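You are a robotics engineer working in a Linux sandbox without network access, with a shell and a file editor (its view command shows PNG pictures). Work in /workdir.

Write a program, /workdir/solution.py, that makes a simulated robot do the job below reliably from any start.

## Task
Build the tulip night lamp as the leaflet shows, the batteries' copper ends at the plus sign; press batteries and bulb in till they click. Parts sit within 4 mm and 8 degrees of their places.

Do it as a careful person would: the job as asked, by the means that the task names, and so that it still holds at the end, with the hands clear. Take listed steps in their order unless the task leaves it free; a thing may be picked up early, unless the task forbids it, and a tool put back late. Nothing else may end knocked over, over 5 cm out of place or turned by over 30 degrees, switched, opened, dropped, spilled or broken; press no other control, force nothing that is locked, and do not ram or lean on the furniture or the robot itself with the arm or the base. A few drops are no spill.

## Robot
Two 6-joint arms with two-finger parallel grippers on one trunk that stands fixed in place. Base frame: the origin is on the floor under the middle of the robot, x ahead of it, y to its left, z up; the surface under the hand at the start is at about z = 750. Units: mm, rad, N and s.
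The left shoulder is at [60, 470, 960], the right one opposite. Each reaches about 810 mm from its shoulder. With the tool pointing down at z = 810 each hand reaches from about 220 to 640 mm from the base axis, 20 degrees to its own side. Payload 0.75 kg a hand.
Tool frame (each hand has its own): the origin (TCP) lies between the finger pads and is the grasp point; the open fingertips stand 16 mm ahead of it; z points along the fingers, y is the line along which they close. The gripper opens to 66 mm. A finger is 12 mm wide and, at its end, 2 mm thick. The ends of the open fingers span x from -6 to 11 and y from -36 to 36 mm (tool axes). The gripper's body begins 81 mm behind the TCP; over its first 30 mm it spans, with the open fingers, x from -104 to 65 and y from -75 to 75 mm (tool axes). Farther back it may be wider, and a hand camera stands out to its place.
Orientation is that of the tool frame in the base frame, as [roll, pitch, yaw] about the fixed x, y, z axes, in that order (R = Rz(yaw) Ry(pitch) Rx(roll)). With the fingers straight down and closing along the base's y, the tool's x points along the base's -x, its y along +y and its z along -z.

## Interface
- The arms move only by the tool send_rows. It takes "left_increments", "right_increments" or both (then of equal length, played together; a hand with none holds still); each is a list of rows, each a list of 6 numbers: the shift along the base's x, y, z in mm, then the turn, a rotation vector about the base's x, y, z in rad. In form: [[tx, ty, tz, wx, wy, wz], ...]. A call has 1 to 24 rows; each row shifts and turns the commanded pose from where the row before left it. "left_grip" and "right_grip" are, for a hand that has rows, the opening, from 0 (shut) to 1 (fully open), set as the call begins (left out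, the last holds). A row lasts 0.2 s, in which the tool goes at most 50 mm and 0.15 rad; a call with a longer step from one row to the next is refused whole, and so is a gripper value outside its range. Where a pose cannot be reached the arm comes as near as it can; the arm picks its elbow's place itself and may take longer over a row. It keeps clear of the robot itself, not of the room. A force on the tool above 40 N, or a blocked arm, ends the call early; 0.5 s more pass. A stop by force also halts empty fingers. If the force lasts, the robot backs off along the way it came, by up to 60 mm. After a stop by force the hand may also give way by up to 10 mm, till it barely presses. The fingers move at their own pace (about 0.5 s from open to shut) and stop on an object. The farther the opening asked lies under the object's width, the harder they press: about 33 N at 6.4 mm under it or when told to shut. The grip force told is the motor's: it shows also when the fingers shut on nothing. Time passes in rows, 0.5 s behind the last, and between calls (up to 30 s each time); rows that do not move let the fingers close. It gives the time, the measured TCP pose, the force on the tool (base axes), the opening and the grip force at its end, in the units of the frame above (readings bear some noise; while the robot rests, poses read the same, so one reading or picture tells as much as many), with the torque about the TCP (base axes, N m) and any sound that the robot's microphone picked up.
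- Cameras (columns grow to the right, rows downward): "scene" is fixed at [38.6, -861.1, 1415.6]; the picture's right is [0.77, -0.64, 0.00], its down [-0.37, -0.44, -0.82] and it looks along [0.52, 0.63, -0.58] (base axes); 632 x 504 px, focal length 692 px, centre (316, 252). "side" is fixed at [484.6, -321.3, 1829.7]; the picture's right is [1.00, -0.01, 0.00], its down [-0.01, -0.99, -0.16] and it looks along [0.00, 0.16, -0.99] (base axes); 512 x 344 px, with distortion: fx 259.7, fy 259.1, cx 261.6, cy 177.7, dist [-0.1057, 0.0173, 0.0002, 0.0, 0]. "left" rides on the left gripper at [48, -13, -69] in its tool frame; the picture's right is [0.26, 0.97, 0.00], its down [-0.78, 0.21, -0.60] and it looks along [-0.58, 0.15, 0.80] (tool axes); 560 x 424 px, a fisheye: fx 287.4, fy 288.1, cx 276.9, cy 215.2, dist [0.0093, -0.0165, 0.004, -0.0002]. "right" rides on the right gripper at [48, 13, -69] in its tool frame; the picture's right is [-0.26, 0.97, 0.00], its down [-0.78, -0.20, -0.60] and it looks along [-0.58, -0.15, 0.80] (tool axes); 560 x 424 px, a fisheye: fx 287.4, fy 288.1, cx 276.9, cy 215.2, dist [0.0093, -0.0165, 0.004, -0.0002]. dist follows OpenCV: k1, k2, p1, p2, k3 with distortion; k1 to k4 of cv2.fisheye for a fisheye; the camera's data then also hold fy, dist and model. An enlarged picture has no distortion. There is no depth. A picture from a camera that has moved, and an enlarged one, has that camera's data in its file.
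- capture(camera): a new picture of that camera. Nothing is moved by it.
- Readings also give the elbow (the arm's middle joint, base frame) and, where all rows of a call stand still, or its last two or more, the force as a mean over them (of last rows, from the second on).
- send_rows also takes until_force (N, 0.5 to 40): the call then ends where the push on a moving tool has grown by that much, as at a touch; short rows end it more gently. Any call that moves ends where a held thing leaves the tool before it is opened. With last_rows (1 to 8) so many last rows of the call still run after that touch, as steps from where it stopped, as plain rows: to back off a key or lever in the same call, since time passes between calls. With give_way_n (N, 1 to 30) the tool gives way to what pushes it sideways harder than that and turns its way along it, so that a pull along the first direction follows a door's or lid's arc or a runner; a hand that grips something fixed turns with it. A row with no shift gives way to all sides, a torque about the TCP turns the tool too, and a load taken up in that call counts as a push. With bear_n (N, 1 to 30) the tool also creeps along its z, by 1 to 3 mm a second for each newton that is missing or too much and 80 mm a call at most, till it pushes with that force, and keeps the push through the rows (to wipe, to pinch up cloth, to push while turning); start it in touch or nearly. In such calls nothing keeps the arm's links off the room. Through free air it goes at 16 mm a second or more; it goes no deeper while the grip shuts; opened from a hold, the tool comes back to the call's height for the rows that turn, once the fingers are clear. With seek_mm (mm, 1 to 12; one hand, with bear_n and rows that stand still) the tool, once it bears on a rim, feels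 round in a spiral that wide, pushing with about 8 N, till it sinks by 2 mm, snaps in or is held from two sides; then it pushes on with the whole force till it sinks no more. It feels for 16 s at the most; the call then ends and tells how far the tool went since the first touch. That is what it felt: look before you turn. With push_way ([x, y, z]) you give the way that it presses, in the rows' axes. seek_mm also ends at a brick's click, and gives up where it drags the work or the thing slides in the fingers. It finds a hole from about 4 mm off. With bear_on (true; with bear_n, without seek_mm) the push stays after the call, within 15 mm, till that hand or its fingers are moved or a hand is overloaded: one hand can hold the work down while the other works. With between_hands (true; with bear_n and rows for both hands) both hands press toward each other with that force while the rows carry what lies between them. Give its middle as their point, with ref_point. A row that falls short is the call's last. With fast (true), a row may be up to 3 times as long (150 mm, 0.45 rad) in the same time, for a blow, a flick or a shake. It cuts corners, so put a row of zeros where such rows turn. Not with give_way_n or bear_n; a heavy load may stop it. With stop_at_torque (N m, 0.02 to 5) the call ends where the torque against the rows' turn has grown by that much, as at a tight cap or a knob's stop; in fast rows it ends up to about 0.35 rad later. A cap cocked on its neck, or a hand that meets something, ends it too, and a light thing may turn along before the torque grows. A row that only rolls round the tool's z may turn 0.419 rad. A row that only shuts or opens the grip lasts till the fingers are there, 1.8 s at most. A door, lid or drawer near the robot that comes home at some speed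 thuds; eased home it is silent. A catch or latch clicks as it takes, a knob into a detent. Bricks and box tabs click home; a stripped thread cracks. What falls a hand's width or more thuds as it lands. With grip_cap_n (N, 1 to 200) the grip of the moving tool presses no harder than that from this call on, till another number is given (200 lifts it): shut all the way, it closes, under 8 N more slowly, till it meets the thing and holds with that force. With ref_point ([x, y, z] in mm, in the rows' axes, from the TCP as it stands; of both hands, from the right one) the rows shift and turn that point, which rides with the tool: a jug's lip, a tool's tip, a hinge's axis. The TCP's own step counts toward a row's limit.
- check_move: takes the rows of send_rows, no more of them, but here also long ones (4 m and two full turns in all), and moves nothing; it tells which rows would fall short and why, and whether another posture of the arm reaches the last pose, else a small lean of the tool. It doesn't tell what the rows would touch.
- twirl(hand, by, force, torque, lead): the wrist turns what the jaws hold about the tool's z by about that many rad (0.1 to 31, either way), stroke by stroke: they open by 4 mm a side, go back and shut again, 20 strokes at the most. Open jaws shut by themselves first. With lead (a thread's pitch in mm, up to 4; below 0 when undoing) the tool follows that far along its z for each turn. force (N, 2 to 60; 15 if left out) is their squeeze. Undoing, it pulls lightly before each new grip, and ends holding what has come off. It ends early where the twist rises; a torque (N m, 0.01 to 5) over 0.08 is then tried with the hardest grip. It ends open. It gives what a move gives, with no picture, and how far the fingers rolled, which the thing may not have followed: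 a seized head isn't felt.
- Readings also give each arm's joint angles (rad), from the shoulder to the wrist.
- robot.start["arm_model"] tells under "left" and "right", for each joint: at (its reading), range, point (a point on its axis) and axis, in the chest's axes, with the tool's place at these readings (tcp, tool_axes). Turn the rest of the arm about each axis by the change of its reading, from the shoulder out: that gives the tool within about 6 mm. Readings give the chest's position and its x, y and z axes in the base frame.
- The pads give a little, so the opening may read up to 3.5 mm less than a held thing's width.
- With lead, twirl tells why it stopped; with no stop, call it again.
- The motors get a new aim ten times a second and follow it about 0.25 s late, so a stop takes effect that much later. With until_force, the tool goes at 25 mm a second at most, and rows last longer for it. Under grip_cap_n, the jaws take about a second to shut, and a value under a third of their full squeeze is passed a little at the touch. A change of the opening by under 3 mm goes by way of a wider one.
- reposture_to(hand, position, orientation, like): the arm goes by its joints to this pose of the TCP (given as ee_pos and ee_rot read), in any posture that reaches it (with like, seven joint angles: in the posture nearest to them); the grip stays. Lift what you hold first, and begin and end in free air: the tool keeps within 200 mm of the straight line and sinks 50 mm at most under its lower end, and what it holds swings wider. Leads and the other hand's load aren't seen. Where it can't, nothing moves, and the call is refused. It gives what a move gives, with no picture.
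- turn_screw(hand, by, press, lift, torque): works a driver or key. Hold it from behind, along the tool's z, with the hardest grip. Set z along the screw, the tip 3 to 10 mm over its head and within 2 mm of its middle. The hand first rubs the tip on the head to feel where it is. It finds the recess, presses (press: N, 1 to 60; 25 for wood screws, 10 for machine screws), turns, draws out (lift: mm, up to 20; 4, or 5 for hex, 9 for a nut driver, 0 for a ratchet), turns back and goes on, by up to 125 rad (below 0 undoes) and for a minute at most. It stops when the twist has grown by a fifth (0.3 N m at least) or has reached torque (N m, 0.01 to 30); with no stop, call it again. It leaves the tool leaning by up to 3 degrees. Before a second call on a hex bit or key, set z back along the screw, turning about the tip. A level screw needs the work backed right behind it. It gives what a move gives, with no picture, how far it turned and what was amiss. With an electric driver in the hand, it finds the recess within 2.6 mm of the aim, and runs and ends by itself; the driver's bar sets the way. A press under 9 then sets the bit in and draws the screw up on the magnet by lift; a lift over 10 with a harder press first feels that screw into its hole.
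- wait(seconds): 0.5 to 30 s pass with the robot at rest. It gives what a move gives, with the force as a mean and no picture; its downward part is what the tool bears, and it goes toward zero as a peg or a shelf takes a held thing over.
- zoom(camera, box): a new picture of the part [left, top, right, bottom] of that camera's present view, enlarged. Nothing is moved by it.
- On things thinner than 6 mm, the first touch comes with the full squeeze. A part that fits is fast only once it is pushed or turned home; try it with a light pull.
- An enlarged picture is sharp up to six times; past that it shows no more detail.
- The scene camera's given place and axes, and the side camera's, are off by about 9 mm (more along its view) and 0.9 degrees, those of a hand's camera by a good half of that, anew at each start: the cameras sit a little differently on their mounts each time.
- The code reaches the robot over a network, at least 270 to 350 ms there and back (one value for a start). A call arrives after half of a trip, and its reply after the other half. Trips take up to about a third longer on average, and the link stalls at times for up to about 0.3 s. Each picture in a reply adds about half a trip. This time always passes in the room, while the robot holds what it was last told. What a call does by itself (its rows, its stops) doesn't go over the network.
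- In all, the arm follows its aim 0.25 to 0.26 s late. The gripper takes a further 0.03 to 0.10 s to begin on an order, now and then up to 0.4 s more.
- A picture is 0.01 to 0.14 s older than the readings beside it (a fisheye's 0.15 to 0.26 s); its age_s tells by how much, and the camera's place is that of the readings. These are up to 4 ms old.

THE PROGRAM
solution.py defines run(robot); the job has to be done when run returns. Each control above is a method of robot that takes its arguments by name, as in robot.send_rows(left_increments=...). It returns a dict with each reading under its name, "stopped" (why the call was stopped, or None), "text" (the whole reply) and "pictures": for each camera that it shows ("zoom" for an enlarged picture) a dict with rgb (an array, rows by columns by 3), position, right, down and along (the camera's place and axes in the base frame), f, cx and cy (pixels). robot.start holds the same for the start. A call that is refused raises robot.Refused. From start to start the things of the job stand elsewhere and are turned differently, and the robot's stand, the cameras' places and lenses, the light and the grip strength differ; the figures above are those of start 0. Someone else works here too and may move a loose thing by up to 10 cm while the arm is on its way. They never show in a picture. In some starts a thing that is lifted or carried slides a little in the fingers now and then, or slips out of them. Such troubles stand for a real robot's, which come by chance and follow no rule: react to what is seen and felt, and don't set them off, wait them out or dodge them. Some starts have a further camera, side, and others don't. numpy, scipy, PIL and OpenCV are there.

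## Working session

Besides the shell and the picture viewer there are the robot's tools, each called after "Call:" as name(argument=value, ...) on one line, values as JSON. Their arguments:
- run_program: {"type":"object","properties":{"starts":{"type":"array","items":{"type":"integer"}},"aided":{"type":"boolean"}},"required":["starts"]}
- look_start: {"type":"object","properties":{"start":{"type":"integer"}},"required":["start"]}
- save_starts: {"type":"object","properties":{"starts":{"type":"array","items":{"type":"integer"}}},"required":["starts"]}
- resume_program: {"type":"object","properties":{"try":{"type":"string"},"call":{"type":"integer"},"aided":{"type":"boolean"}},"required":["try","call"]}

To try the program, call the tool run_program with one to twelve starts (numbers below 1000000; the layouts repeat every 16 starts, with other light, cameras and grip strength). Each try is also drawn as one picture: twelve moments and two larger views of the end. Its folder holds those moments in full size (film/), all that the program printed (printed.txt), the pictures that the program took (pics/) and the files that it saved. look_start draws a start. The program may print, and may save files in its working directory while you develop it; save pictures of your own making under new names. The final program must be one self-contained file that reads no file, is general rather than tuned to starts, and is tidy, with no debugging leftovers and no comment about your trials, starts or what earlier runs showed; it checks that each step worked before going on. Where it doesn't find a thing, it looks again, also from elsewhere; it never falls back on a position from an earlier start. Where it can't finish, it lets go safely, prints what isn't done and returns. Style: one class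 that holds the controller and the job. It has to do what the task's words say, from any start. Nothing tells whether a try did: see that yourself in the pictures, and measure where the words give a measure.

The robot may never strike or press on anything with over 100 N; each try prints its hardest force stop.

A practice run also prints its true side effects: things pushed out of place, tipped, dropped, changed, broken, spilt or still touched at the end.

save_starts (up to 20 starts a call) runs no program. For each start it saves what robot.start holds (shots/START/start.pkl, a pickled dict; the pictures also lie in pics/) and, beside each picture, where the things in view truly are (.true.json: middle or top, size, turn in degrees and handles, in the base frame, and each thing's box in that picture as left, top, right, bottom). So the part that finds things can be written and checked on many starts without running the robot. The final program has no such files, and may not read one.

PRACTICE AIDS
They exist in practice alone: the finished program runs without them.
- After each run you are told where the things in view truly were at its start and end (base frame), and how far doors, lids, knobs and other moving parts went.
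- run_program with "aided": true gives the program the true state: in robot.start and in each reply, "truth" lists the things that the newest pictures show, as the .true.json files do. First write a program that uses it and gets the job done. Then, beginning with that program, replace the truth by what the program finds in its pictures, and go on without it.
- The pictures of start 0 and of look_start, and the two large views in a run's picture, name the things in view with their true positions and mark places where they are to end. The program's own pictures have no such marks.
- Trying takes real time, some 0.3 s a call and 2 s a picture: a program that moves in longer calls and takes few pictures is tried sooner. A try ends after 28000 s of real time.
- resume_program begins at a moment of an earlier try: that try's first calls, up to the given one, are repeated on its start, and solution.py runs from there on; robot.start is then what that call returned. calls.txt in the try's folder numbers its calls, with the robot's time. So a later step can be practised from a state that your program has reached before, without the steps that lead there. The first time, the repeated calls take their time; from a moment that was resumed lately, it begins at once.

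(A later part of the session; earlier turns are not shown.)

Call:
run_program(starts=[16,17,19,20,21,22,24,25,26,29,30,31], aided=true)

```text
start 16: the program ran to its end; ended at 1188 s after 479 calls; force stops 0; side effects: none; picture: runs/021_start16/film.png
truly, at the start (base frame, mm): wooden lamp foot middle [574.0, -199.0, 771.0], turned -176.0 degrees; green moss deck middle [432.0, -387.0, 770.0], turned -43.0 degrees; pink chenille tulip middle [469.0, 109.0, 810.0], turned -85.0 degrees; pink chenille tulip middle [476.0, 35.0, 810.0], turned -85.0 degrees; pink chenille tulip middle [483.0, -40.0, 810.0], turned -85.0 degrees; clear dome middle [485.0, -574.0, 842.0], turned -80.0 degrees; pink bow ring middle [578.0, -63.0, 757.0], turned 49.0 degrees; teal battery middle [376.0, 168.0, 757.0], turned 165.0 degrees; teal battery middle [416.0, -210.0, 757.0], turned 27.0 degrees; plug-in bulb middle [341.0, -239.0, 757.0], turned 136.0 degrees; tulip board middle [434.0, 30.0, 764.0], turned -85.0 degrees; dome board middle [476.0, -487.0, 754.0], turned -91.0 degrees; green floral tape roll middle [610.0, 295.0, 756.0], turned -90.0 degrees
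truly, at the end (base frame, mm): wooden lamp foot middle [575.0, -199.0, 771.0], turned -176.0 degrees; green moss deck middle [575.0, -199.0, 792.0], turned -55.0 degrees; pink chenille tulip middle [595.0, -185.0, 839.0], turned -83.0 degrees; pink chenille tulip middle [573.0, -219.0, 839.0], turned -82.0 degrees; pink chenille tulip middle [553.0, -190.0, 839.0], turned -148.0 degrees; clear dome middle [432.0, -273.0, 834.0], turned -30.0 degrees; pink bow ring middle [577.0, -63.0, 757.0], turned 49.0 degrees; teal battery middle [573.0, -178.0, 769.0], turned -177.0 degrees; teal battery middle [576.0, -220.0, 770.0], turned -178.0 degrees; plug-in bulb middle [575.0, -199.0, 814.0], turned -175.0 degrees; dome board middle [476.0, -487.0, 754.0], turned -91.0 degrees
truly, parts that move: glue gun trigger turns from 0 (shut) to 22 (open) degrees: -0 at the start, -0 to -0 on the way, -0 at the end; glue gun switch turns from -12 (shut) to 12 (open) degrees: 12 at the start, 12 to 12 on the way, 12 at the end
Stopped: the deck is out of sight. Not in the lamp: dome, ring.

start 17: the program ran to its end; ended at 1596 s after 651 calls; force stops 4, the hardest at 40 N; side effects: lamp dome is still touched; picture: runs/021_start17/film.png
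truly, at the start (base frame, mm): wooden lamp foot middle [492.0, -62.0, 771.0], turned 180.0 degrees; green moss deck middle [331.0, -147.0, 770.0], turned -23.0 degrees; pink chenille tulip middle [378.0, 215.0, 810.0], turned -90.0 degrees; pink chenille tulip middle [378.0, 140.0, 810.0], turned -90.0 degrees; pink chenille tulip middle [378.0, 65.0, 810.0], turned -90.0 degrees; clear dome middle [395.0, -330.0, 842.0], turned 0.0 degrees; pink bow ring middle [330.0, -39.0, 757.0], turned -3.0 degrees; teal battery middle [255.0, 229.0, 765.0], turned -150.0 degrees; teal battery middle [228.0, 53.0, 757.0], turned 73.0 degrees; plug-in bulb middle [392.0, 315.0, 757.0], turned -56.0 degrees; tulip board middle [335.0, 140.0, 764.0], turned -90.0 degrees; dome board middle [315.0, -268.0, 754.0], turned -89.0 degrees; green floral tape roll middle [510.0, 395.0, 756.0], turned -90.0 degrees; spare glue stick middle [475.0, 520.0, 753.0], turned -86.0 degrees; night lamp leaflet middle [710.0, 15.0, 926.0], turned -90.0 degrees; pliers middle [548.0, 498.0, 758.0], turned -80.0 degrees
truly, at the end (base frame, mm): wooden lamp foot middle [491.0, -60.0, 771.0], turned 179.0 degrees; green moss deck middle [490.0, -61.0, 792.0], turned -46.0 degrees; pink chenille tulip middle [501.0, -50.0, 839.0], turned -154.0 degrees; pink chenille tulip middle [468.0, -59.0, 839.0], turned -114.0 degrees; pink chenille tulip middle [515.0, 13.0, 758.0], turned -116.0 degrees; clear dome middle [252.0, -434.0, 1024.0], turned 110.0 degrees; pink bow ring middle [330.0, -39.0, 757.0], turned -3.0 degrees; teal battery middle [491.0, -39.0, 769.0], turned 179.0 degrees; teal battery middle [491.0, -81.0, 769.0], turned 179.0 degrees; plug-in bulb middle [490.0, -61.0, 817.0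], turned 83.0 degrees; tulip board middle [335.0, 140.0, 764.0], turned -90.0 degrees; dome board middle [315.0, -268.0, 754.0], turned -89.0 degrees; green floral tape roll middle [510.0, 395.0, 756.0], turned -90.0 degrees; spare glue stick middle [475.0, 520.0, 753.0], turned -86.0 degrees
          ^^^^^^^^^^^^^^^^^^^^^^^^^^^^
Exception: dev abort

start 19: the program ran to its end; ended at 1189 s after 482 calls; force stops 0; side effects: none; picture: runs/021_start19/film.png
truly, at the start (base frame, mm): wooden lamp foot middle [314.0, -198.0, 771.0], turned 130.0 degrees; green moss deck middle [379.0, -483.0, 770.0], turned -87.0 degrees; pink chenille tulip middle [365.0, 118.0, 810.0], turned -94.0 degrees; pink chenille tulip middle [360.0, 43.0, 810.0], turned -94.0 degrees; pink chenille tulip middle [355.0, -31.0, 810.0], turned -94.0 degrees; clear dome middle [539.0, -326.0, 834.0], turned -15.0 degrees; pink bow ring middle [504.0, -23.0, 757.0], turned 175.0 degrees; teal battery middle [444.0, -209.0, 757.0], turned 63.0 degrees; teal battery middle [390.0, 197.0, 757.0], turned 118.0 degrees; plug-in bulb middle [297.0, 10.0, 765.0], turned -7.0 degrees; tulip board middle [317.0, 46.0, 764.0], turned -94.0 degrees; night lamp leaflet middle [710.0, -85.0, 926.0], turned -90.0 degrees; dome board middle [375.0, -490.0, 754.0], turned -99.0 degrees; green floral tape roll middle [510.0, 295.0, 756.0], turned -90.0 degrees
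truly, at the end (base frame, mm): wooden lamp foot middle [313.0, -199.0, 771.0], turned 130.0 degrees; green moss deck middle [314.0, -199.0, 792.0], turned 11.0 degrees; pink chenille tulip middle [306.0, -181.0, 839.0], turned -74.0 degrees; pink chenille tulip middle [333.0, -202.0, 839.0], turned -48.0 degrees; pink chenille tulip middle [295.0, -209.0, 839.0], turned -76.0 degrees; clear dome middle [312.0, -200.0, 869.0], turned 24.0 degrees; pink bow ring middle [316.0, -198.0, 935.0], turned 119.0 degrees; teal battery middle [297.0, -213.0, 770.0], turned 129.0 degrees; teal battery middle [329.0, -186.0, 769.0], turned 129.0 degrees; plug-in bulb middle [314.0, -199.0, 814.0], turned -87.0 degrees; dome board middle [375.0, -490.0, 754.0], turned -99.0 degrees; green floral tape roll middle [510.0, 295.0, 756.0], turned -90.0 degrees; tulip board middle [317.0, 46.0, 764.0], turned -94.0 degrees; spare glue stick middle [475.0, 420.0, 753.0], turned -86.0 degrees; pliers middle [548.0, 398.0, 758.0], turned -80.0 degrees
          ^^^^^^^^^^^^^^^^^^^^^^^^^^^^
Exception: dev abort

start 20: the program ran to its end; ended at 1219 s after 478 calls; force stops 0; side effects: none; picture: runs/021_start20/film.png
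truly, at the start (base frame, mm): wooden lamp foot middle [292.0, -141.0, 771.0], turned -162.0 degrees; green moss deck middle [282.0, -330.0, 770.0], turned 128.0 degrees; pink chenille tulip middle [356.0, 172.0, 810.0], turned -87.0 degrees; pink chenille tulip middle [360.0, 97.0, 810.0], turned -87.0 degrees; pink chenille tulip middle [364.0, 22.0, 810.0], turned -87.0 degrees; clear dome middle [300.0, -516.0, 842.0], turned -6.0 degrees; pink bow ring middle [480.0, -158.0, 757.0], turned -94.0 degrees; teal battery middle [271.0, 212.0, 765.0], turned 58.0 degrees; teal battery middle [418.0, 81.0, 762.0], turned -11.0 degrees; plug-in bulb middle [286.0, 154.0, 765.0], turned 4.0 degrees; tulip board middle [318.0, 95.0, 764.0], turned -87.0 degrees; dome board middle [317.0, -404.0, 754.0], turned -92.0 degrees; green floral tape roll middle [510.0, 345.0, 756.0], turned -90.0 degrees
truly, at the end (base frame, mm): wooden lamp foot middle [292.0, -138.0, 771.0], turned -163.0 degrees; green moss deck middle [292.0, -137.0, 792.0], turned -162.0 degrees; pink chenille tulip middle [307.0, -127.0, 839.0], turned -78.0 degrees; pink chenille tulip middle [275.0, -130.0, 839.0], turned -116.0 degrees; pink chenille tulip middle [301.0, -156.0, 839.0], turned -48.0 degrees; clear dome middle [292.0, -136.0, 869.0], turned 57.0 degrees; pink bow ring middle [290.0, -132.0, 935.0], turned -163.0 degrees; teal battery middle [285.0, -118.0, 769.0], turned -163.0 degrees; teal battery middle [298.0, -158.0, 770.0], turned -163.0 degrees; plug-in bulb middle [292.0, -137.0, 814.0], turned 175.0 degrees; dome board middle [317.0, -404.0, 754.0], turned -92.0 degrees; spare glue stick middle [475.0, 470.0, 753.0], turned -86.0 degrees; green floral tape roll middle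 [510.0, 345.0, 756.0], turned -90.0 degrees; pliers middle [548.0, 448.0, 758.0], turned -80.0 degrees
truly, parts that move: glue gun trigger turns from 0 (shut) to 22 (open) degrees: -0 at the start, -0 to -0 on the way, -0 at the end

start 21: the program ran to its end; ended at 1112 s after 463 calls; force stops 0; side effects: lamp dome is still touched; picture: runs/021_start21/film.png
truly, at the start (base frame, mm): wooden lamp foot middle [482.0, -217.0, 771.0], turned 79.0 degrees; green moss deck middle [416.0, -392.0, 770.0], turned 18.0 degrees; pink chenille tulip middle [343.0, 150.0, 810.0], turned -83.0 degrees; pink chenille tulip middle [353.0, 76.0, 810.0], turned -83.0 degrees; pink chenille tulip middle [363.0, 1.0, 810.0], turned -83.0 degrees; clear dome middle [460.0, -567.0, 841.0], turned -18.0 degrees; pink bow ring middle [286.0, -292.0, 757.0], turned -31.0 degrees; teal battery middle [251.0, -169.0, 757.0], turned -81.0 degrees; teal battery middle [412.0, 69.0, 762.0], turned 10.0 degrees; plug-in bulb middle [276.0, 160.0, 765.0], turned 87.0 degrees; tulip board middle [311.0, 70.0, 764.0], turned -83.0 degrees; green floral tape roll middle [510.0, 295.0, 756.0], turned -90.0 degrees; night lamp leaflet middle [721.0, -102.0, 926.0], turned -89.0 degrees; pink pipe cleaner flower middle [608.0, 130.0, 769.0], turned -84.0 degrees; spare glue stick middle [475.0, 420.0, 753.0], turned -86.0 degrees
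truly, at the end (base frame, mm): wooden lamp foot middle [481.0, -218.0, 771.0], turned 79.0 degrees; green moss deck middle [481.0, -218.0, 792.0], turned 81.0 degrees; pink chenille tulip middle [495.0, -201.0, 839.0], turned -137.0 degrees; pink chenille tulip middle [489.0, -235.0, 839.0], turned -96.0 degrees; pink chenille tulip middle [458.0, -218.0, 839.0], turned -143.0 degrees; clear dome middle [260.0, -432.0, 1012.0], turned -11.0 degrees; pink bow ring middle [286.0, -292.0, 757.0], turned -31.0 degrees; teal battery middle [461.0, -214.0, 769.0], turned 80.0 degrees; teal battery middle [502.0, -222.0, 769.0], turned 79.0 degrees; plug-in bulb middle [481.0, -218.0, 814.0], turned 41.0 degrees; dome board middle [357.0, -475.0, 754.0], turned -88.0 degrees; green floral tape roll middle [510.0, 295.0, 756.0], turned -90.0 degrees; tulip board middle [311.0, 70.0, 764.0], turned -82.0 degrees; spare glue stick middle [475.0, 420.0, 753.0], turned -86.0 degrees; pliers middle [548.0, 398.0, 758.0], turned -80.0 degrees
truly, parts that move: glue gun trigger turns from 0 (shut) to 22 (open) degrees: -0 at the start, -0 to -0 on the way, -0 at the end
          ^^^^^^^^^^^^^^^^^^^^^^^^^^^^
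Exception: dev abort

start 22: the program ran to its end; ended at 1258 s after 517 calls; force stops 0; side effects: lamp dome is still touched; picture: runs/021_start22/film.png
truly, at the start (base frame, mm): wooden lamp foot middle [566.0, -191.0, 771.0], turned -90.0 degrees; green moss deck middle [591.0, -357.0, 767.0], turned -29.0 degrees; pink chenille tulip middle [440.0, 97.0, 810.0], turned -86.0 degrees; pink chenille tulip middle [446.0, 22.0, 810.0], turned -86.0 degrees; pink chenille tulip middle [451.0, -53.0, 810.0], turned -86.0 degrees; clear dome middle [397.0, -516.0, 842.0], turned -95.0 degrees; pink bow ring middle [417.0, -152.0, 757.0], turned 142.0 degrees; teal battery middle [582.0, -16.0, 757.0], turned -71.0 degrees; teal battery middle [423.0, 227.0, 757.0], turned -47.0 degrees; plug-in bulb middle [399.0, 13.0, 765.0], turned -12.0 degrees; tulip board middle [403.0, 19.0, 764.0], turned -86.0 degrees; green floral tape roll middle [610.0, 295.0, 756.0], turned -90.0 degrees; spare glue stick middle [575.0, 420.0, 753.0], turned -86.0 degrees
truly, at the end (base frame, mm): wooden lamp foot middle [568.0, -190.0, 771.0], turned -90.0 degrees; green moss deck middle [569.0, -189.0, 792.0], turned 41.0 degrees; pink chenille tulip middle [587.0, -189.0, 839.0], turned -109.0 degrees; pink chenille tulip middle [559.0, -177.0, 839.0], turned -135.0 degrees; pink chenille tulip middle [560.0, -208.0, 839.0], turned -73.0 degrees; clear dome middle [568.0, -189.0, 982.0], turned 1.0 degrees; pink bow ring middle [417.0, -152.0, 757.0], turned 142.0 degrees; teal battery middle [589.0, -190.0, 769.0], turned -90.0 degrees; teal battery middle [547.0, -190.0, 770.0], turned -91.0 degrees; plug-in bulb middle [569.0, -189.0, 814.0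], turned 45.0 degrees; tulip board middle [400.0, 21.0, 764.0], turned -85.0 degrees; night lamp leaflet middle [784.0, -108.0, 926.0], turned -87.0 degrees; dome board middle [465.0, -449.0, 754.0], turned -89.0 degrees; pink pipe cleaner flower middle [708.0, 130.0, 769.0], turned -84.0 degrees; green floral tape roll middle [610.0, 295.0, 756.0], turned -90.0 degrees; lilac pipe cleaner middle [862.0, -314.0, 778.0]
          ^^^^^^^^^^^^^^^^^^^^^^^^^^^^
Exception: dev abort

start 24: the program ran to its end; ended at 930 s after 351 calls; force stops 1, the hardest at 40 N; side effects: none; picture: runs/021_start24/film.png
truly, at the start (base frame, mm): wooden lamp foot middle [512.0, -204.0, 771.0], turned 125.0 degrees; green moss deck middle [416.0, -406.0, 770.0], turned 44.0 degrees; pink chenille tulip middle [478.0, 115.0, 810.0], turned -90.0 degrees; pink chenille tulip middle [478.0, 40.0, 810.0], turned -90.0 degrees; pink chenille tulip middle [478.0, -35.0, 810.0], turned -90.0 degrees; clear dome middle [528.0, -593.0, 842.0], turned -162.0 degrees; pink bow ring middle [357.0, 113.0, 765.0], turned 124.0 degrees; teal battery middle [455.0, 173.0, 757.0], turned 180.0 degrees; teal battery middle [372.0, -189.0, 757.0], turned 108.0 degrees; plug-in bulb middle [543.0, -28.0, 757.0], turned 106.0 degrees; tulip board middle [435.0, 40.0, 764.0], turned -90.0 degrees; green floral tape roll middle [610.0, 295.0, 756.0], turned -90.0 degrees; dome board middle [448.0, -488.0, 754.0], turned -92.0 degrees; spare glue stick middle [575.0, 420.0, 753.0], turned -86.0 degrees
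truly, at the end (base frame, mm): wooden lamp foot middle [512.0, -203.0, 771.0], turned 125.0 degrees; green moss deck middle [512.0, -203.0, 792.0], turned 4.0 degrees; pink chenille tulip middle [480.0, 113.0, 810.0], turned -91.0 degrees; pink chenille tulip middle [478.0, 38.0, 810.0], turned -91.0 degrees; pink chenille tulip middle [473.0, -34.0, 810.0], turned -94.0 degrees; clear dome middle [528.0, -593.0, 842.0], turned -162.0 degrees; pink bow ring middle [357.0, 113.0, 765.0], turned 123.0 degrees; teal battery middle [529.0, -191.0, 769.0], turned 125.0 degrees; teal battery middle [494.0, -216.0, 769.0], turned 125.0 degrees; plug-in bulb middle [370.0, -172.0, 757.0], turned -156.0 degrees; tulip board middle [434.0, 38.0, 764.0], turned -91.0 degrees; dome board middle [448.0, -488.0, 754.0], turned -92.0 degrees; night lamp leaflet middle [750.0, -97.0, 926.0], turned -88.0 degrees; spare glue stick middle [575.0, 420.0, 753.0], turned -86.0 degrees
          ^^^^^^^^^^^^^^^^^^^^^^^^^^^^
Exception: dev abort

start 25: the program ran to its end; ended at 979 s after 393 calls; force stops 0; side effects: none; picture: runs/021_start25/film.png
truly, at the start (base frame, mm): wooden lamp foot middle [295.0, -169.0, 771.0], turned -87.0 degrees; green moss deck middle [452.0, -253.0, 769.0], turned 168.0 degrees; pink chenille tulip middle [370.0, 171.0, 810.0], turned -91.0 degrees; pink chenille tulip middle [369.0, 96.0, 810.0], turned -91.0 degrees; pink chenille tulip middle [368.0, 21.0, 810.0], turned -91.0 degrees; clear dome middle [383.0, -495.0, 842.0], turned -122.0 degrees; pink bow ring middle [421.0, -58.0, 757.0], turned 166.0 degrees; teal battery middle [266.0, 207.0, 765.0], turned 31.0 degrees; teal battery middle [254.0, -50.0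, 757.0], turned 38.0 degrees; plug-in bulb middle [467.0, 1.0, 757.0], turned 75.0 degrees; tulip board middle [326.0, 96.0, 764.0], turned -91.0 degrees; dome board middle [354.0, -409.0, 754.0], turned -89.0 degrees; green floral tape roll middle [510.0, 345.0, 756.0], turned -90.0 degrees; night lamp leaflet middle [698.0, -47.0, 926.0], turned -92.0 degrees
truly, at the end (base frame, mm): wooden lamp foot middle [295.0, -167.0, 771.0], turned -87.0 degrees; green moss deck middle [295.0, -166.0, 792.0], turned 153.0 degrees; pink chenille tulip middle [312.0, -161.0, 839.0], turned 171.0 degrees; pink chenille tulip middle [280.0, -149.0, 839.0], turned -151.0 degrees; pink chenille tulip middle [288.0, -180.0, 839.0], turned -71.0 degrees; clear dome middle [295.0, -165.0, 869.0], turned -63.0 degrees; pink bow ring middle [291.0, -165.0, 935.0], turned -90.0 degrees; teal battery middle [274.0, -168.0, 770.0], turned -88.0 degrees; teal battery middle [316.0, -166.0, 770.0], turned -88.0 degrees; plug-in bulb middle [295.0, -166.0, 814.0], turned -160.0 degrees; dome board middle [353.0, -409.0, 754.0], turned -89.0 degrees; green floral tape roll middle [510.0, 345.0, 756.0], turned -90.0 degrees; pliers middle [548.0, 448.0, 758.0], turned -80.0 degrees
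truly, parts that move: glue gun trigger turns from 0 (shut) to 22 (open) degrees: -0 at the start, -0 to -0 on the way, -0 at the end

start 26: the program ran to its end; ended at 1605 s after 635 calls; force stops 0; side effects: none; picture: runs/021_start26/film.png
truly, at the start (base frame, mm): wooden lamp foot middle [585.0, -230.0, 771.0], turned -99.0 degrees; green moss deck middle [410.0, -416.0, 770.0], turned 80.0 degrees; pink chenille tulip middle [478.0, 65.0, 810.0], turned -90.0 degrees; pink chenille tulip middle [478.0, -10.0, 810.0], turned -90.0 degrees; pink chenille tulip middle [478.0, -85.0, 810.0], turned -90.0 degrees; clear dome middle [582.0, -571.0, 840.0], turned 101.0 degrees; pink bow ring middle [374.0, 137.0, 757.0], turned 67.0 degrees; teal battery middle [557.0, 21.0, 757.0], turned -94.0 degrees; teal battery middle [389.0, -199.0, 757.0], turned 72.0 degrees; plug-in bulb middle [433.0, -252.0, 757.0], turned 0.0 degrees; tulip board middle [435.0, -10.0, 764.0], turned -90.0 degrees; green floral tape roll middle [610.0, 245.0, 756.0], turned -90.0 degrees; dome board middle [472.0, -499.0, 754.0], turned -87.0 degrees; spare glue stick middle [575.0, 370.0, 753.0], turned -86.0 degrees
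truly, at the end (base frame, mm): wooden lamp foot middle [583.0, -229.0, 771.0], turned -99.0 degrees; green moss deck middle [583.0, -229.0, 792.0], turned 142.0 degrees; pink chenille tulip middle [607.0, -232.0, 839.0], turned -113.0 degrees; pink chenille tulip middle [578.0, -207.0, 839.0], turned -134.0 degrees; pink chenille tulip middle [572.0, -245.0, 839.0], turned -103.0 degrees; clear dome middle [585.0, -228.0, 869.0], turned 128.0 degrees; pink bow ring middle [428.0, -36.0, 765.0], turned -175.0 degrees; teal battery middle [563.0, -226.0, 770.0], turned -99.0 degrees; teal battery middle [604.0, -233.0, 769.0], turned -100.0 degrees; plug-in bulb middle [583.0, -229.0, 814.0], turned -169.0 degrees; tulip board middle [436.0, -10.0, 764.0], turned -90.0 degrees; green floral tape roll middle [610.0, 245.0, 756.0], turned -90.0 degrees; night lamp leaflet middle [804.0, -160.0, 926.0], turned -91.0 degrees; pink pipe cleaner flower middle [708.0, 80.0, 769.0], turned -84.0 degrees; spare glue stick middle [575.0, 370.0, 753.0], turned -86.0 degrees
          ^^^^^^^^^^^^^^^^^^^^^^^^^^^^
Exception: dev abort

start 29: the program ran to its end; ended at 469 s after 177 calls; force stops 0; side effects: none; picture: runs/021_start29/film.png
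truly, at the start (base frame, mm): wooden lamp foot middle [438.0, -123.0, 771.0], turned -96.0 degrees; green moss deck middle [330.0, -308.0, 770.0], turned 140.0 degrees; pink chenille tulip middle [342.0, 237.0, 810.0], turned -87.0 degrees; pink chenille tulip middle [346.0, 162.0, 810.0], turned -87.0 degrees; pink chenille tulip middle [350.0, 87.0, 810.0], turned -87.0 degrees; clear dome middle [514.0, -315.0, 839.0], turned 177.0 degrees; pink bow ring middle [254.0, -22.0, 757.0], turned 13.0 degrees; teal battery middle [356.0, -15.0, 757.0], turned -37.0 degrees; teal battery middle [286.0, 211.0, 765.0], turned -163.0 degrees; plug-in bulb middle [397.0, 122.0, 761.0], turned -49.0 degrees; tulip board middle [303.0, 160.0, 764.0], turned -87.0 degrees; dome board middle [386.0, -399.0, 754.0], turned -93.0 degrees; night lamp leaflet middle [732.0, 8.0, 926.0], turned -87.0 degrees
truly, at the end (base frame, mm): wooden lamp foot middle [438.0, -123.0, 771.0], turned -96.0 degrees; green moss deck middle [330.0, -308.0, 770.0], turned 140.0 degrees; pink chenille tulip middle [342.0, 237.0, 810.0], turned -87.0 degrees; pink chenille tulip middle [346.0, 162.0, 810.0], turned -87.0 degrees; pink chenille tulip middle [350.0, 87.0, 810.0], turned -87.0 degrees; clear dome middle [514.0, -315.0, 839.0], turned 177.0 degrees; pink bow ring middle [254.0, -22.0, 757.0], turned 13.0 degrees; teal battery middle [356.0, -15.0, 757.0], turned -37.0 degrees; teal battery middle [286.0, 211.0, 765.0], turned -163.0 degrees; plug-in bulb middle [397.0, 122.0, 761.0], turned -49.0 degrees; tulip board middle [303.0, 160.0, 764.0], turned -87.0 degrees; dome board middle [386.0, -399.0, 754.0], turned -93.0 degrees; night lamp leaflet middle [732.0, 8.0, 926.0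], turned -87.0 degrees
          ^^^^^^^^^^^^^^^^^^^^^^^^^^^^
Exception: dev abort

start 30: the program ran to its end; ended at 1017 s after 435 calls; force stops 0; side effects: lamp tulip is still touched; picture: runs/021_start30/film.png
truly, at the start (base frame, mm): wooden lamp foot middle [484.0, -58.0, 771.0], turned -87.0 degrees; green moss deck middle [416.0, -295.0, 770.0], turned 176.0 degrees; pink chenille tulip middle [414.0, 262.0, 810.0], turned -98.0 degrees; pink chenille tulip middle [404.0, 188.0, 810.0], turned -98.0 degrees; pink chenille tulip middle [393.0, 114.0, 810.0], turned -98.0 degrees; clear dome middle [391.0, -428.0, 842.0], turned 88.0 degrees; pink bow ring middle [554.0, 61.0, 757.0], turned -84.0 degrees; teal battery middle [393.0, 323.0, 762.0], turned 56.0 degrees; teal battery middle [323.0, -123.0, 757.0], turned -134.0 degrees; plug-in bulb middle [373.0, -193.0, 765.0], turned 55.0 degrees; tulip board middle [362.0, 194.0, 764.0], turned -98.0 degrees; dome board middle [436.0, -328.0, 754.0], turned -99.0 degrees; green floral tape roll middle [560.0, 445.0, 756.0], turned -90.0 degrees; night lamp leaflet middle [748.0, 60.0, 926.0], turned -91.0 degrees
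truly, at the end (base frame, mm): wooden lamp foot middle [485.0, -57.0, 771.0], turned -87.0 degrees; green moss deck middle [485.0, -56.0, 792.0], turned 153.0 degrees; pink chenille tulip middle [503.0, -51.0, 839.0], turned -28.0 degrees; pink chenille tulip middle [475.0, -41.0, 839.0], turned -126.0 degrees; pink chenille tulip middle [272.0, -438.0, 1064.0], turned -131.0 degrees; clear dome middle [391.0, -428.0, 842.0], turned 88.0 degrees; pink bow ring middle [554.0, 61.0, 757.0], turned -84.0 degrees; teal battery middle [464.0, -58.0, 769.0], turned -88.0 degrees; teal battery middle [506.0, -56.0, 770.0], turned -88.0 degrees; plug-in bulb middle [485.0, -56.0, 814.0], turned 37.0 degrees; tulip board middle [361.0, 195.0, 764.0], turned -98.0 degrees; dome board middle [436.0, -328.0, 754.0], turned -99.0 degrees
          ^^^^^^^^^^^^^^^^^^^^^^^^^^^^
Exception: dev abort

start 31: the program ran to its end; ended at 919 s after 318 calls; force stops 0; side effects: none; picture: runs/021_start31/film.png
truly, at the start (base frame, mm): wooden lamp foot middle [344.0, -154.0, 771.0], turned 89.0 degrees; green moss deck middle [403.0, -367.0, 770.0], turned -83.0 degrees; pink chenille tulip middle [428.0, 165.0, 810.0], turned -90.0 degrees; pink chenille tulip middle [428.0, 90.0, 810.0], turned -90.0 degrees; pink chenille tulip middle [428.0, 15.0, 810.0], turned -90.0 degrees; clear dome middle [373.0, -506.0, 842.0], turned 87.0 degrees; pink bow ring middle [519.0, -102.0, 757.0], turned -39.0 degrees; teal battery middle [522.0, 60.0, 757.0], turned 67.0 degrees; teal battery middle [445.0, 246.0, 757.0], turned -138.0 degrees; plug-in bulb middle [416.0, 251.0, 757.0], turned -67.0 degrees; tulip board middle [385.0, 90.0, 764.0], turned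 -90.0 degrees; green floral tape roll middle [560.0, 345.0, 756.0], turned -90.0 degrees
truly, at the end (base frame, mm): wooden lamp foot middle [344.0, -155.0, 771.0], turned 89.0 degrees; green moss deck middle [403.0, -367.0, 770.0], turned -83.0 degrees; pink chenille tulip middle [429.0, 163.0, 810.0], turned -90.0 degrees; pink chenille tulip middle [428.0, 87.0, 810.0], turned -90.0 degrees; pink chenille tulip middle [428.0, 12.0, 810.0], turned -90.0 degrees; clear dome middle [373.0, -506.0, 842.0], turned 87.0 degrees; pink bow ring middle [519.0, -102.0, 757.0], turned -39.0 degrees; teal battery middle [377.0, 73.0, 765.0], turned -179.0 degrees; teal battery middle [365.0, -155.0, 769.0], turned 90.0 degrees; plug-in bulb middle [416.0, 251.0, 757.0], turned -67.0 degrees; dome board middle [413.0, -445.0, 754.0], turned -83.0 degrees; spare glue stick middle [525.0, 470.0, 753.0], turned -86.0 degrees; green floral tape roll middle [560.0, 345.0, 756.0], turned -90.0 degrees; pliers middle [598.0, 448.0, 758.0], turned -80.0 degrees
Stopped: the battery was lost. Not in the lamp: tulip, deck, dome, battery, bulb, ring.
```

```bash
cd /workdir && wc -l src/*.py trace.py dev.py && cat src/a_base.py src/b_solid.py
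```

```text
  165 src/a_base.py
  134 src/b_solid.py
  137 src/c_parts.py
  272 src/d_vision.py
  147 src/e_reach.py
  775 src/f_job.py
    8 src/g_run.py
   95 trace.py
   99 dev.py
 1832 total
"""Builds the tulip night lamp: batteries, deck, bulb, tulips, dome and bow ring go onto the foot.

Each hand first calibrates its joints and camera on things of known shape. Every part is then found by
its colour, posed by fitting its outline, gripped, measured again in the hand and steered to its place.
Lengths are in mm, angles in rad, and poses are 4 x 4 matrices in the base frame.
"""
from functools import lru_cache
from itertools import product
from types import SimpleNamespace as Record

import cv2
import numpy as np
from scipy.linalg import block_diag
from scipy.optimize import least_squares
from scipy.spatial import ConvexHull
from scipy.spatial.transform import Rotation

# ---------------------------------------------------------------- poses

X, Y, Z = np.eye(3)
DOWN = np.diag([-1., 1., -1.])
TABLE = 750.


def unit(v):
    return v / (np.linalg.norm(v, axis=-1, keepdims=True) + 1e-12)


def rot(vector):
    return cv2.Rodrigues(np.asarray(vector, float))[0]


def rotvec(R):
    return Rotation.from_matrix(R).as_rotvec()


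def pose(R=np.eye(3), p=(0, 0, 0)):
    T = np.eye(4)
    T[:3, :3], T[:3, 3] = R, p
    return T


def inv(T):
    return pose(T[:3, :3].T, -T[:3, :3].T @ T[:3, 3])


def apply(T, points):
    return np.asarray(points, float) @ T[:3, :3].T + T[:3, 3]


def shifted(T, by):
    return T + pose(np.eye(3), by) - np.eye(4)


def swung(T, point, by):
    """The pose turned about a point by a rotation vector."""
    return pose(rot(by), point) @ shifted(T, -point)


def twist(x):
    """The pose of six numbers: a shift and a rotation vector."""
    return pose(rot(x[3:]), x[:3])


def untwist(T):
    return np.r_[T[:3, 3], rotvec(T[:3, :3])]


def step_between(A, B):
    """The shift and the turn, in the base's axes, that take one pose to the other."""
    return np.r_[B[:3, 3] - A[:3, 3], rotvec(B[:3, :3] @ A[:3, :3].T)]


def between(A, B, share):
    step = step_between(A, B) * share
    return pose(rot(step[3:]) @ A[:3, :3], A[:3, 3] + step[:3])


def spin(by):
    return pose(rot(Z * by))


def spins(count, period=2 * np.pi):
    return [spin(period * k / count) for k in range(count)]


def frame(z, x=X):
    """The rotation with that z axis whose x axis is nearest to x."""
    z = unit(np.asarray(z, float))
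    y = np.cross(z, x)
    y = unit(y if np.linalg.norm(y) > 1e-6 else np.cross(z, Y + Z / 2))
    return np.stack([np.cross(y, z), y, z], 1)


def angle(a, b):
    return np.arccos(np.clip(unit(a) @ unit(b), -1, 1))


def yaw_of(T):
    return np.arctan2(T[1, 0], T[0, 0])


def wrap(a, period=2 * np.pi):
    return (a + period / 2) % period - period / 2


# ---------------------------------------------------------------- the arms

SHOULDERS = {'right': np.array([60., -470., 960.]), 'left': np.array([60., 470., 960.])}
JOINT_SIGNS = {'right': np.ones(6), 'left': np.array([-1, 1, 1, -1, 1, -1])}
UPPER_ARM, FOREARM, HAND = np.array([59.55, 0., 300.]), 300., 199.7
FLANGE = np.array([[0., 0., 1.], [0., 1., 0.], [-1., 0., 0.]])
LOWEST = np.array([-1.9, -1.2, .3, -2.7, .2, -2.95])
HIGHEST = np.array([1.9, 1.15, 2.85, 2.7, 2.1, 2.95])
STIFFNESS = np.array([150, 270, 220, 45, 135, 45]) * 1000.


def chain(shoulder, q):
    """The tool's pose at the joint angles q, with each joint's axis and a point on it."""
    waist = rot(Z * q[0])
    elbow = shoulder + waist @ rot(Y * q[1]) @ UPPER_ARM
    forearm = waist @ rot(Y * (q[1] + q[2] - np.pi / 2))
    wrist = elbow + forearm[:, 0] * FOREARM
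    rolled = forearm @ rot(X * q[3])
    flange = rolled @ rot(Y * q[4]) @ rot(X * q[5])
    axes = np.array([Z, waist[:, 1], waist[:, 1], forearm[:, 0], rolled[:, 1], flange[:, 0]])
    points = np.array([shoulder, shoulder, elbow, wrist, wrist, wrist])
    return pose(flange @ FLANGE, wrist + flange[:, 0] * HAND), axes, points


def forward(shoulder, q):
    return chain(shoulder, q)[0]


def jacobian(shoulder, q, point=None):
    """How a point that rides with the tool, and the tool's axes, move with each joint."""
    T, axes, points = chain(shoulder, q)
    return np.vstack([np.cross(axes, (T[:3, 3] if point is None else point) - points).T, axes.T])


def inverse(shoulder, T):
    """The joint angles for a tool pose, or for many, elbow up; a pose out of reach gives a stretched arm."""
    x, y, z = np.moveaxis(T[..., :3, 3] - HAND * T[..., :3, 2] - shoulder, -1, 0)
    upper = np.linalg.norm(UPPER_ARM)
    d = np.clip(np.sqrt(x * x + y * y + z * z), 30, upper + FOREARM - .01)
    rise = np.arctan2(z, np.hypot(x, y))
    at_shoulder = np.arccos((upper ** 2 + d * d - FOREARM ** 2) / (2 * upper * d))
    at_wrist = np.arccos((FOREARM ** 2 + d * d - upper ** 2) / (2 * FOREARM * d))
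    q0 = np.arctan2(y, x)
    q1 = np.pi / 2 - rise - at_shoulder - np.arctan2(UPPER_ARM[0], UPPER_ARM[2])
    q2 = np.pi / 2 - q1 - rise + at_wrist
    forearm = Rotation.from_euler('ZY', np.stack([q0, at_wrist - rise], -1)).as_matrix()
    M = np.swapaxes(forearm, -1, -2) @ T[..., :3, :3] @ FLANGE.T
    return np.stack([q0, q1, q2, np.arctan2(M[..., 1, 0], -M[..., 2, 0]), np.arccos(np.clip(M[..., 0, 0], -1, 1)),
                     np.arctan2(M[..., 0, 1], M[..., 0, 2])], -1)


def joints_read(hand, reply):
    """The joint angles that best agree with both the coarse joint readings and the finer pose reading."""
    q = np.delete(reply[hand + '_joint angles'], 2) * JOINT_SIGNS[hand]
    told = pose(Rotation.from_euler('xyz', reply[hand + '_ee_rot']).as_matrix(), reply[hand + '_ee_pos'])
    weights = 1 / np.array([.12, .12, .12, .002, .002, .002])
    system = np.vstack([jacobian(SHOULDERS[hand], q) * weights[:, None], np.eye(6) / .00053])
    miss = step_between(forward(SHOULDERS[hand], q), told)
    return q + np.linalg.lstsq(system, np.r_[miss * weights, np.zeros(6)], rcond=None)[0]

# ---------------------------------------------------------------- solids and their outlines

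CELLS = 5


def piece(kind, outline, T, height=0., merges=False):
    """A polygon [(a, b, colour of the side that follows)], anticlockwise, turned or drawn along z."""
    corners = np.array([p[:2] for p in outline], float)
    low, high = corners.min(0) - 1, corners.max(0) + 1
    filled = np.zeros((((high - low) * CELLS).astype(int) + 1)[::-1], np.uint8)
    cv2.fillPoly(filled, [np.round((corners - low) * CELLS * 16).astype(np.int32)], 1, shift=4)
    if kind == 'lathe':
        centre, radius = Z * (low[1] + high[1]) / 2, np.hypot(high[0], (high[1] - low[1]) / 2)
        filled[:, :CELLS] = filled[:, CELLS:CELLS + 1] * (low[0] == -1)
    else:
        centre, radius = np.r_[low + high, height] / 2, np.linalg.norm(np.r_[high - low, height]) / 2
    outer, inner = (cv2.distanceTransform(image, cv2.DIST_L2, 5) for image in (1 - filled, filled))
    sides = np.roll(corners, -1, 0) - corners
    return Record(kind=kind, corners=corners, colours=[p[2] for p in outline], T=T, back=inv(T), height=height,
                  merges=merges, grid=(outer - inner + filled) / CELLS, low=low, centre=apply(T, centre),
                  radius=radius, lengths=np.linalg.norm(sides, axis=1), along=unit(sides),
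                  normals=unit(sides)[:, ::-1] * (1, -1))


def lathe(profile, T=np.eye(4), merges=False):
    return piece('lathe', profile, T, merges=merges)


def prism(outline, colour, height, T=np.eye(4), merges=True):
    return piece('prism', [(a, b, colour) for a, b in outline], T, height, merges)


def box(low, high, colour, merges=True):
    (x0, y0, z0), (x1, y1, z1) = np.minimum(low, high), np.maximum(low, high)
    return prism([(x0, y0), (x1, y0), (x1, y1), (x0, y1)], colour, z1 - z0, pose(p=Z * z0), merges)


def distance(part, points):
    """How far points lie outside a piece; inside it, the figure is negative."""
    x, y, z = np.moveaxis(apply(part.back, points), -1, 0)
    a, b = (np.hypot(x, y), z) if part.kind == 'lathe' else (x, y)
    a, b = (a - part.low[0]) * CELLS, (b - part.low[1]) * CELLS
    i, j = np.clip(a, 0, part.grid.shape[1] - 1), np.clip(b, 0, part.grid.shape[0] - 1)
    d = part.grid[(j + .5).astype(int), (i + .5).astype(int)]
    beyond = np.hypot(a - i, b - j) / CELLS
    d = np.where(beyond > 0, np.hypot(d, beyond), d)
    if part.kind == 'lathe':
        return d
    over = abs(z - part.height / 2) - part.height / 2
    return np.where((d > 0) & (over > 0), np.hypot(d, over), np.maximum(d, over))


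def pierced(part, points, rays, steps, among):
    """Which of the rays from the points enter a piece."""
    hit = among & (np.linalg.norm(np.cross(part.centre - points, rays), axis=1) < part.radius)
    hit[hit] = (distance(part, points[hit, None] + rays[hit, None] * steps[:, None]) < -.09).any(1)
    return hit


def spread(a, b, step):
    n = max(1, int(round(np.linalg.norm(b - a) / step)))
    return a + (b - a) * ((np.arange(n) + .5) / n)[:, None]


def turned(v, a):
    return np.stack([v[..., 0] * np.cos(a), v[..., 0] * np.sin(a), v[..., 1] + 0 * a], -1)


def lathe_edges(part, eye, step):
    """Yields points, tangents, outward directions and the inner colour of the edges facing the eye."""
    for i, (r, z) in enumerate(part.corners):
        before, after = part.colours[i - 1], part.colours[i]
        if r > 0 and (before or after):
            n = max(16, int(2 * np.pi * r / step))
            a = np.arange(n) * 2 * np.pi / n
            points, tangents = turned(part.corners[i], a), turned(X[:2], a + np.pi / 2)
            rays = unit(eye - points)
            f0, f1 = ((turned(part.normals[k], a) * rays).sum(1) for k in (i - 1, i))
            convex = part.along[i - 1] @ part.normals[i] > 0
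            crease = (f0 > .1) & (f1 > .1) & (before != after) & bool(before and after)
            for keep, way, colour in (((f0 > 0) & (f1 <= 0) & convex | crease, part.along[i - 1], before),
                                      ((f1 > 0) & (f0 <= 0) & convex, -part.along[i], after)):
                if colour:
                    yield points[keep], tangents[keep], turned(way, a)[keep], colour
        nr, nz = part.normals[i]
        cosine = (nr * r - nz * (eye[2] - z)) / (nr * np.hypot(eye[0], eye[1]) + 1e-9)
        if after and nr > .05 and abs(cosine) < 1:
            flat = spread(part.corners[i], part.corners[i] + part.along[i] * part.lengths[i], step)
            for side in (-1, 1):
                a = np.full(len(flat), np.arctan2(eye[1], eye[0]) + side * np.arccos(cosine))
                yield turned(flat, a), turned(part.along[i], a), turned(part.normals[i], a), after


def prism_edges(part, eye, step):
    facing = ((eye[:2] - part.corners) * part.normals).sum(1) > 0
    caps = ((0., eye[2] < 0, -Z), (part.height, eye[2] > part.height, Z))
    for i, corner in enumerate(part.corners):
        a, along, out = np.r_[corner, 0], np.r_[part.along[i], 0], np.r_[part.normals[i], 0]
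        lines = [(a + Z * z, a + Z * z + along * part.lengths[i], along, out if seen else normal)
                 for z, seen, normal in caps if seen != facing[i]]
        if facing[i] != facing[i - 1] and part.height > 1:
            lines.append((a, a + Z * part.height, Z, -along if facing[i] else np.r_[part.along[i - 1], 0]))
        for start, end, tangent, way in lines if part.colours[i] else ():
            points = spread(start, end, step)
            yield points, np.tile(tangent, (len(points), 1)), np.tile(way, (len(points), 1)), part.colours[i]


def opaque(shape):
    return [part for part in shape.pieces if 'glass' not in part.colours]


def outline(shape, eye, others=()):
    """The edges of a shape that can be seen from the eye, past the others [(shape, its pose)]."""
    found, eye = [], np.linalg.solve(shape.squash, eye)
    for part in shape.pieces:
        trace = lathe_edges if part.kind == 'lathe' else prism_edges
        for points, tangents, ways, colour in trace(part, apply(part.back, eye), shape.step):
            R = part.T[:3, :3].T
            found.append((apply(part.T, points), tangents @ R, ways @ R, np.full(len(points), colour, 'U8'),
                          np.full(len(points), part.merges)))
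    points, tangents, ways, colours, merges = (np.concatenate(column) for column in zip(*found))
    rays = unit(eye - points)
    ways = unit(np.cross(rays, tangents)) * np.sign((np.cross(rays, tangents) * ways).sum(1))[:, None]
    steps = np.geomspace(.8, 2 * shape.radius, 32)
    keep = np.ones(len(points), bool)
    for part in shape.pieces:
        keep &= ~pierced(part, points + .1 * ways, rays, steps, keep)
        if part.merges:
            keep &= ~pierced(part, points + .5 * ways, -rays, steps - .8, merges & (colours == part.colours[1]))
    for other, T in others:
        for part in opaque(other):
            keep &= ~pierced(part, apply(inv(T), points), rays @ T[:3, :3], np.geomspace(1.5, 160, 64), keep)
    return (*(vectors[keep] @ shape.squash for vectors in (points, tangents, ways)), colours[keep])
```

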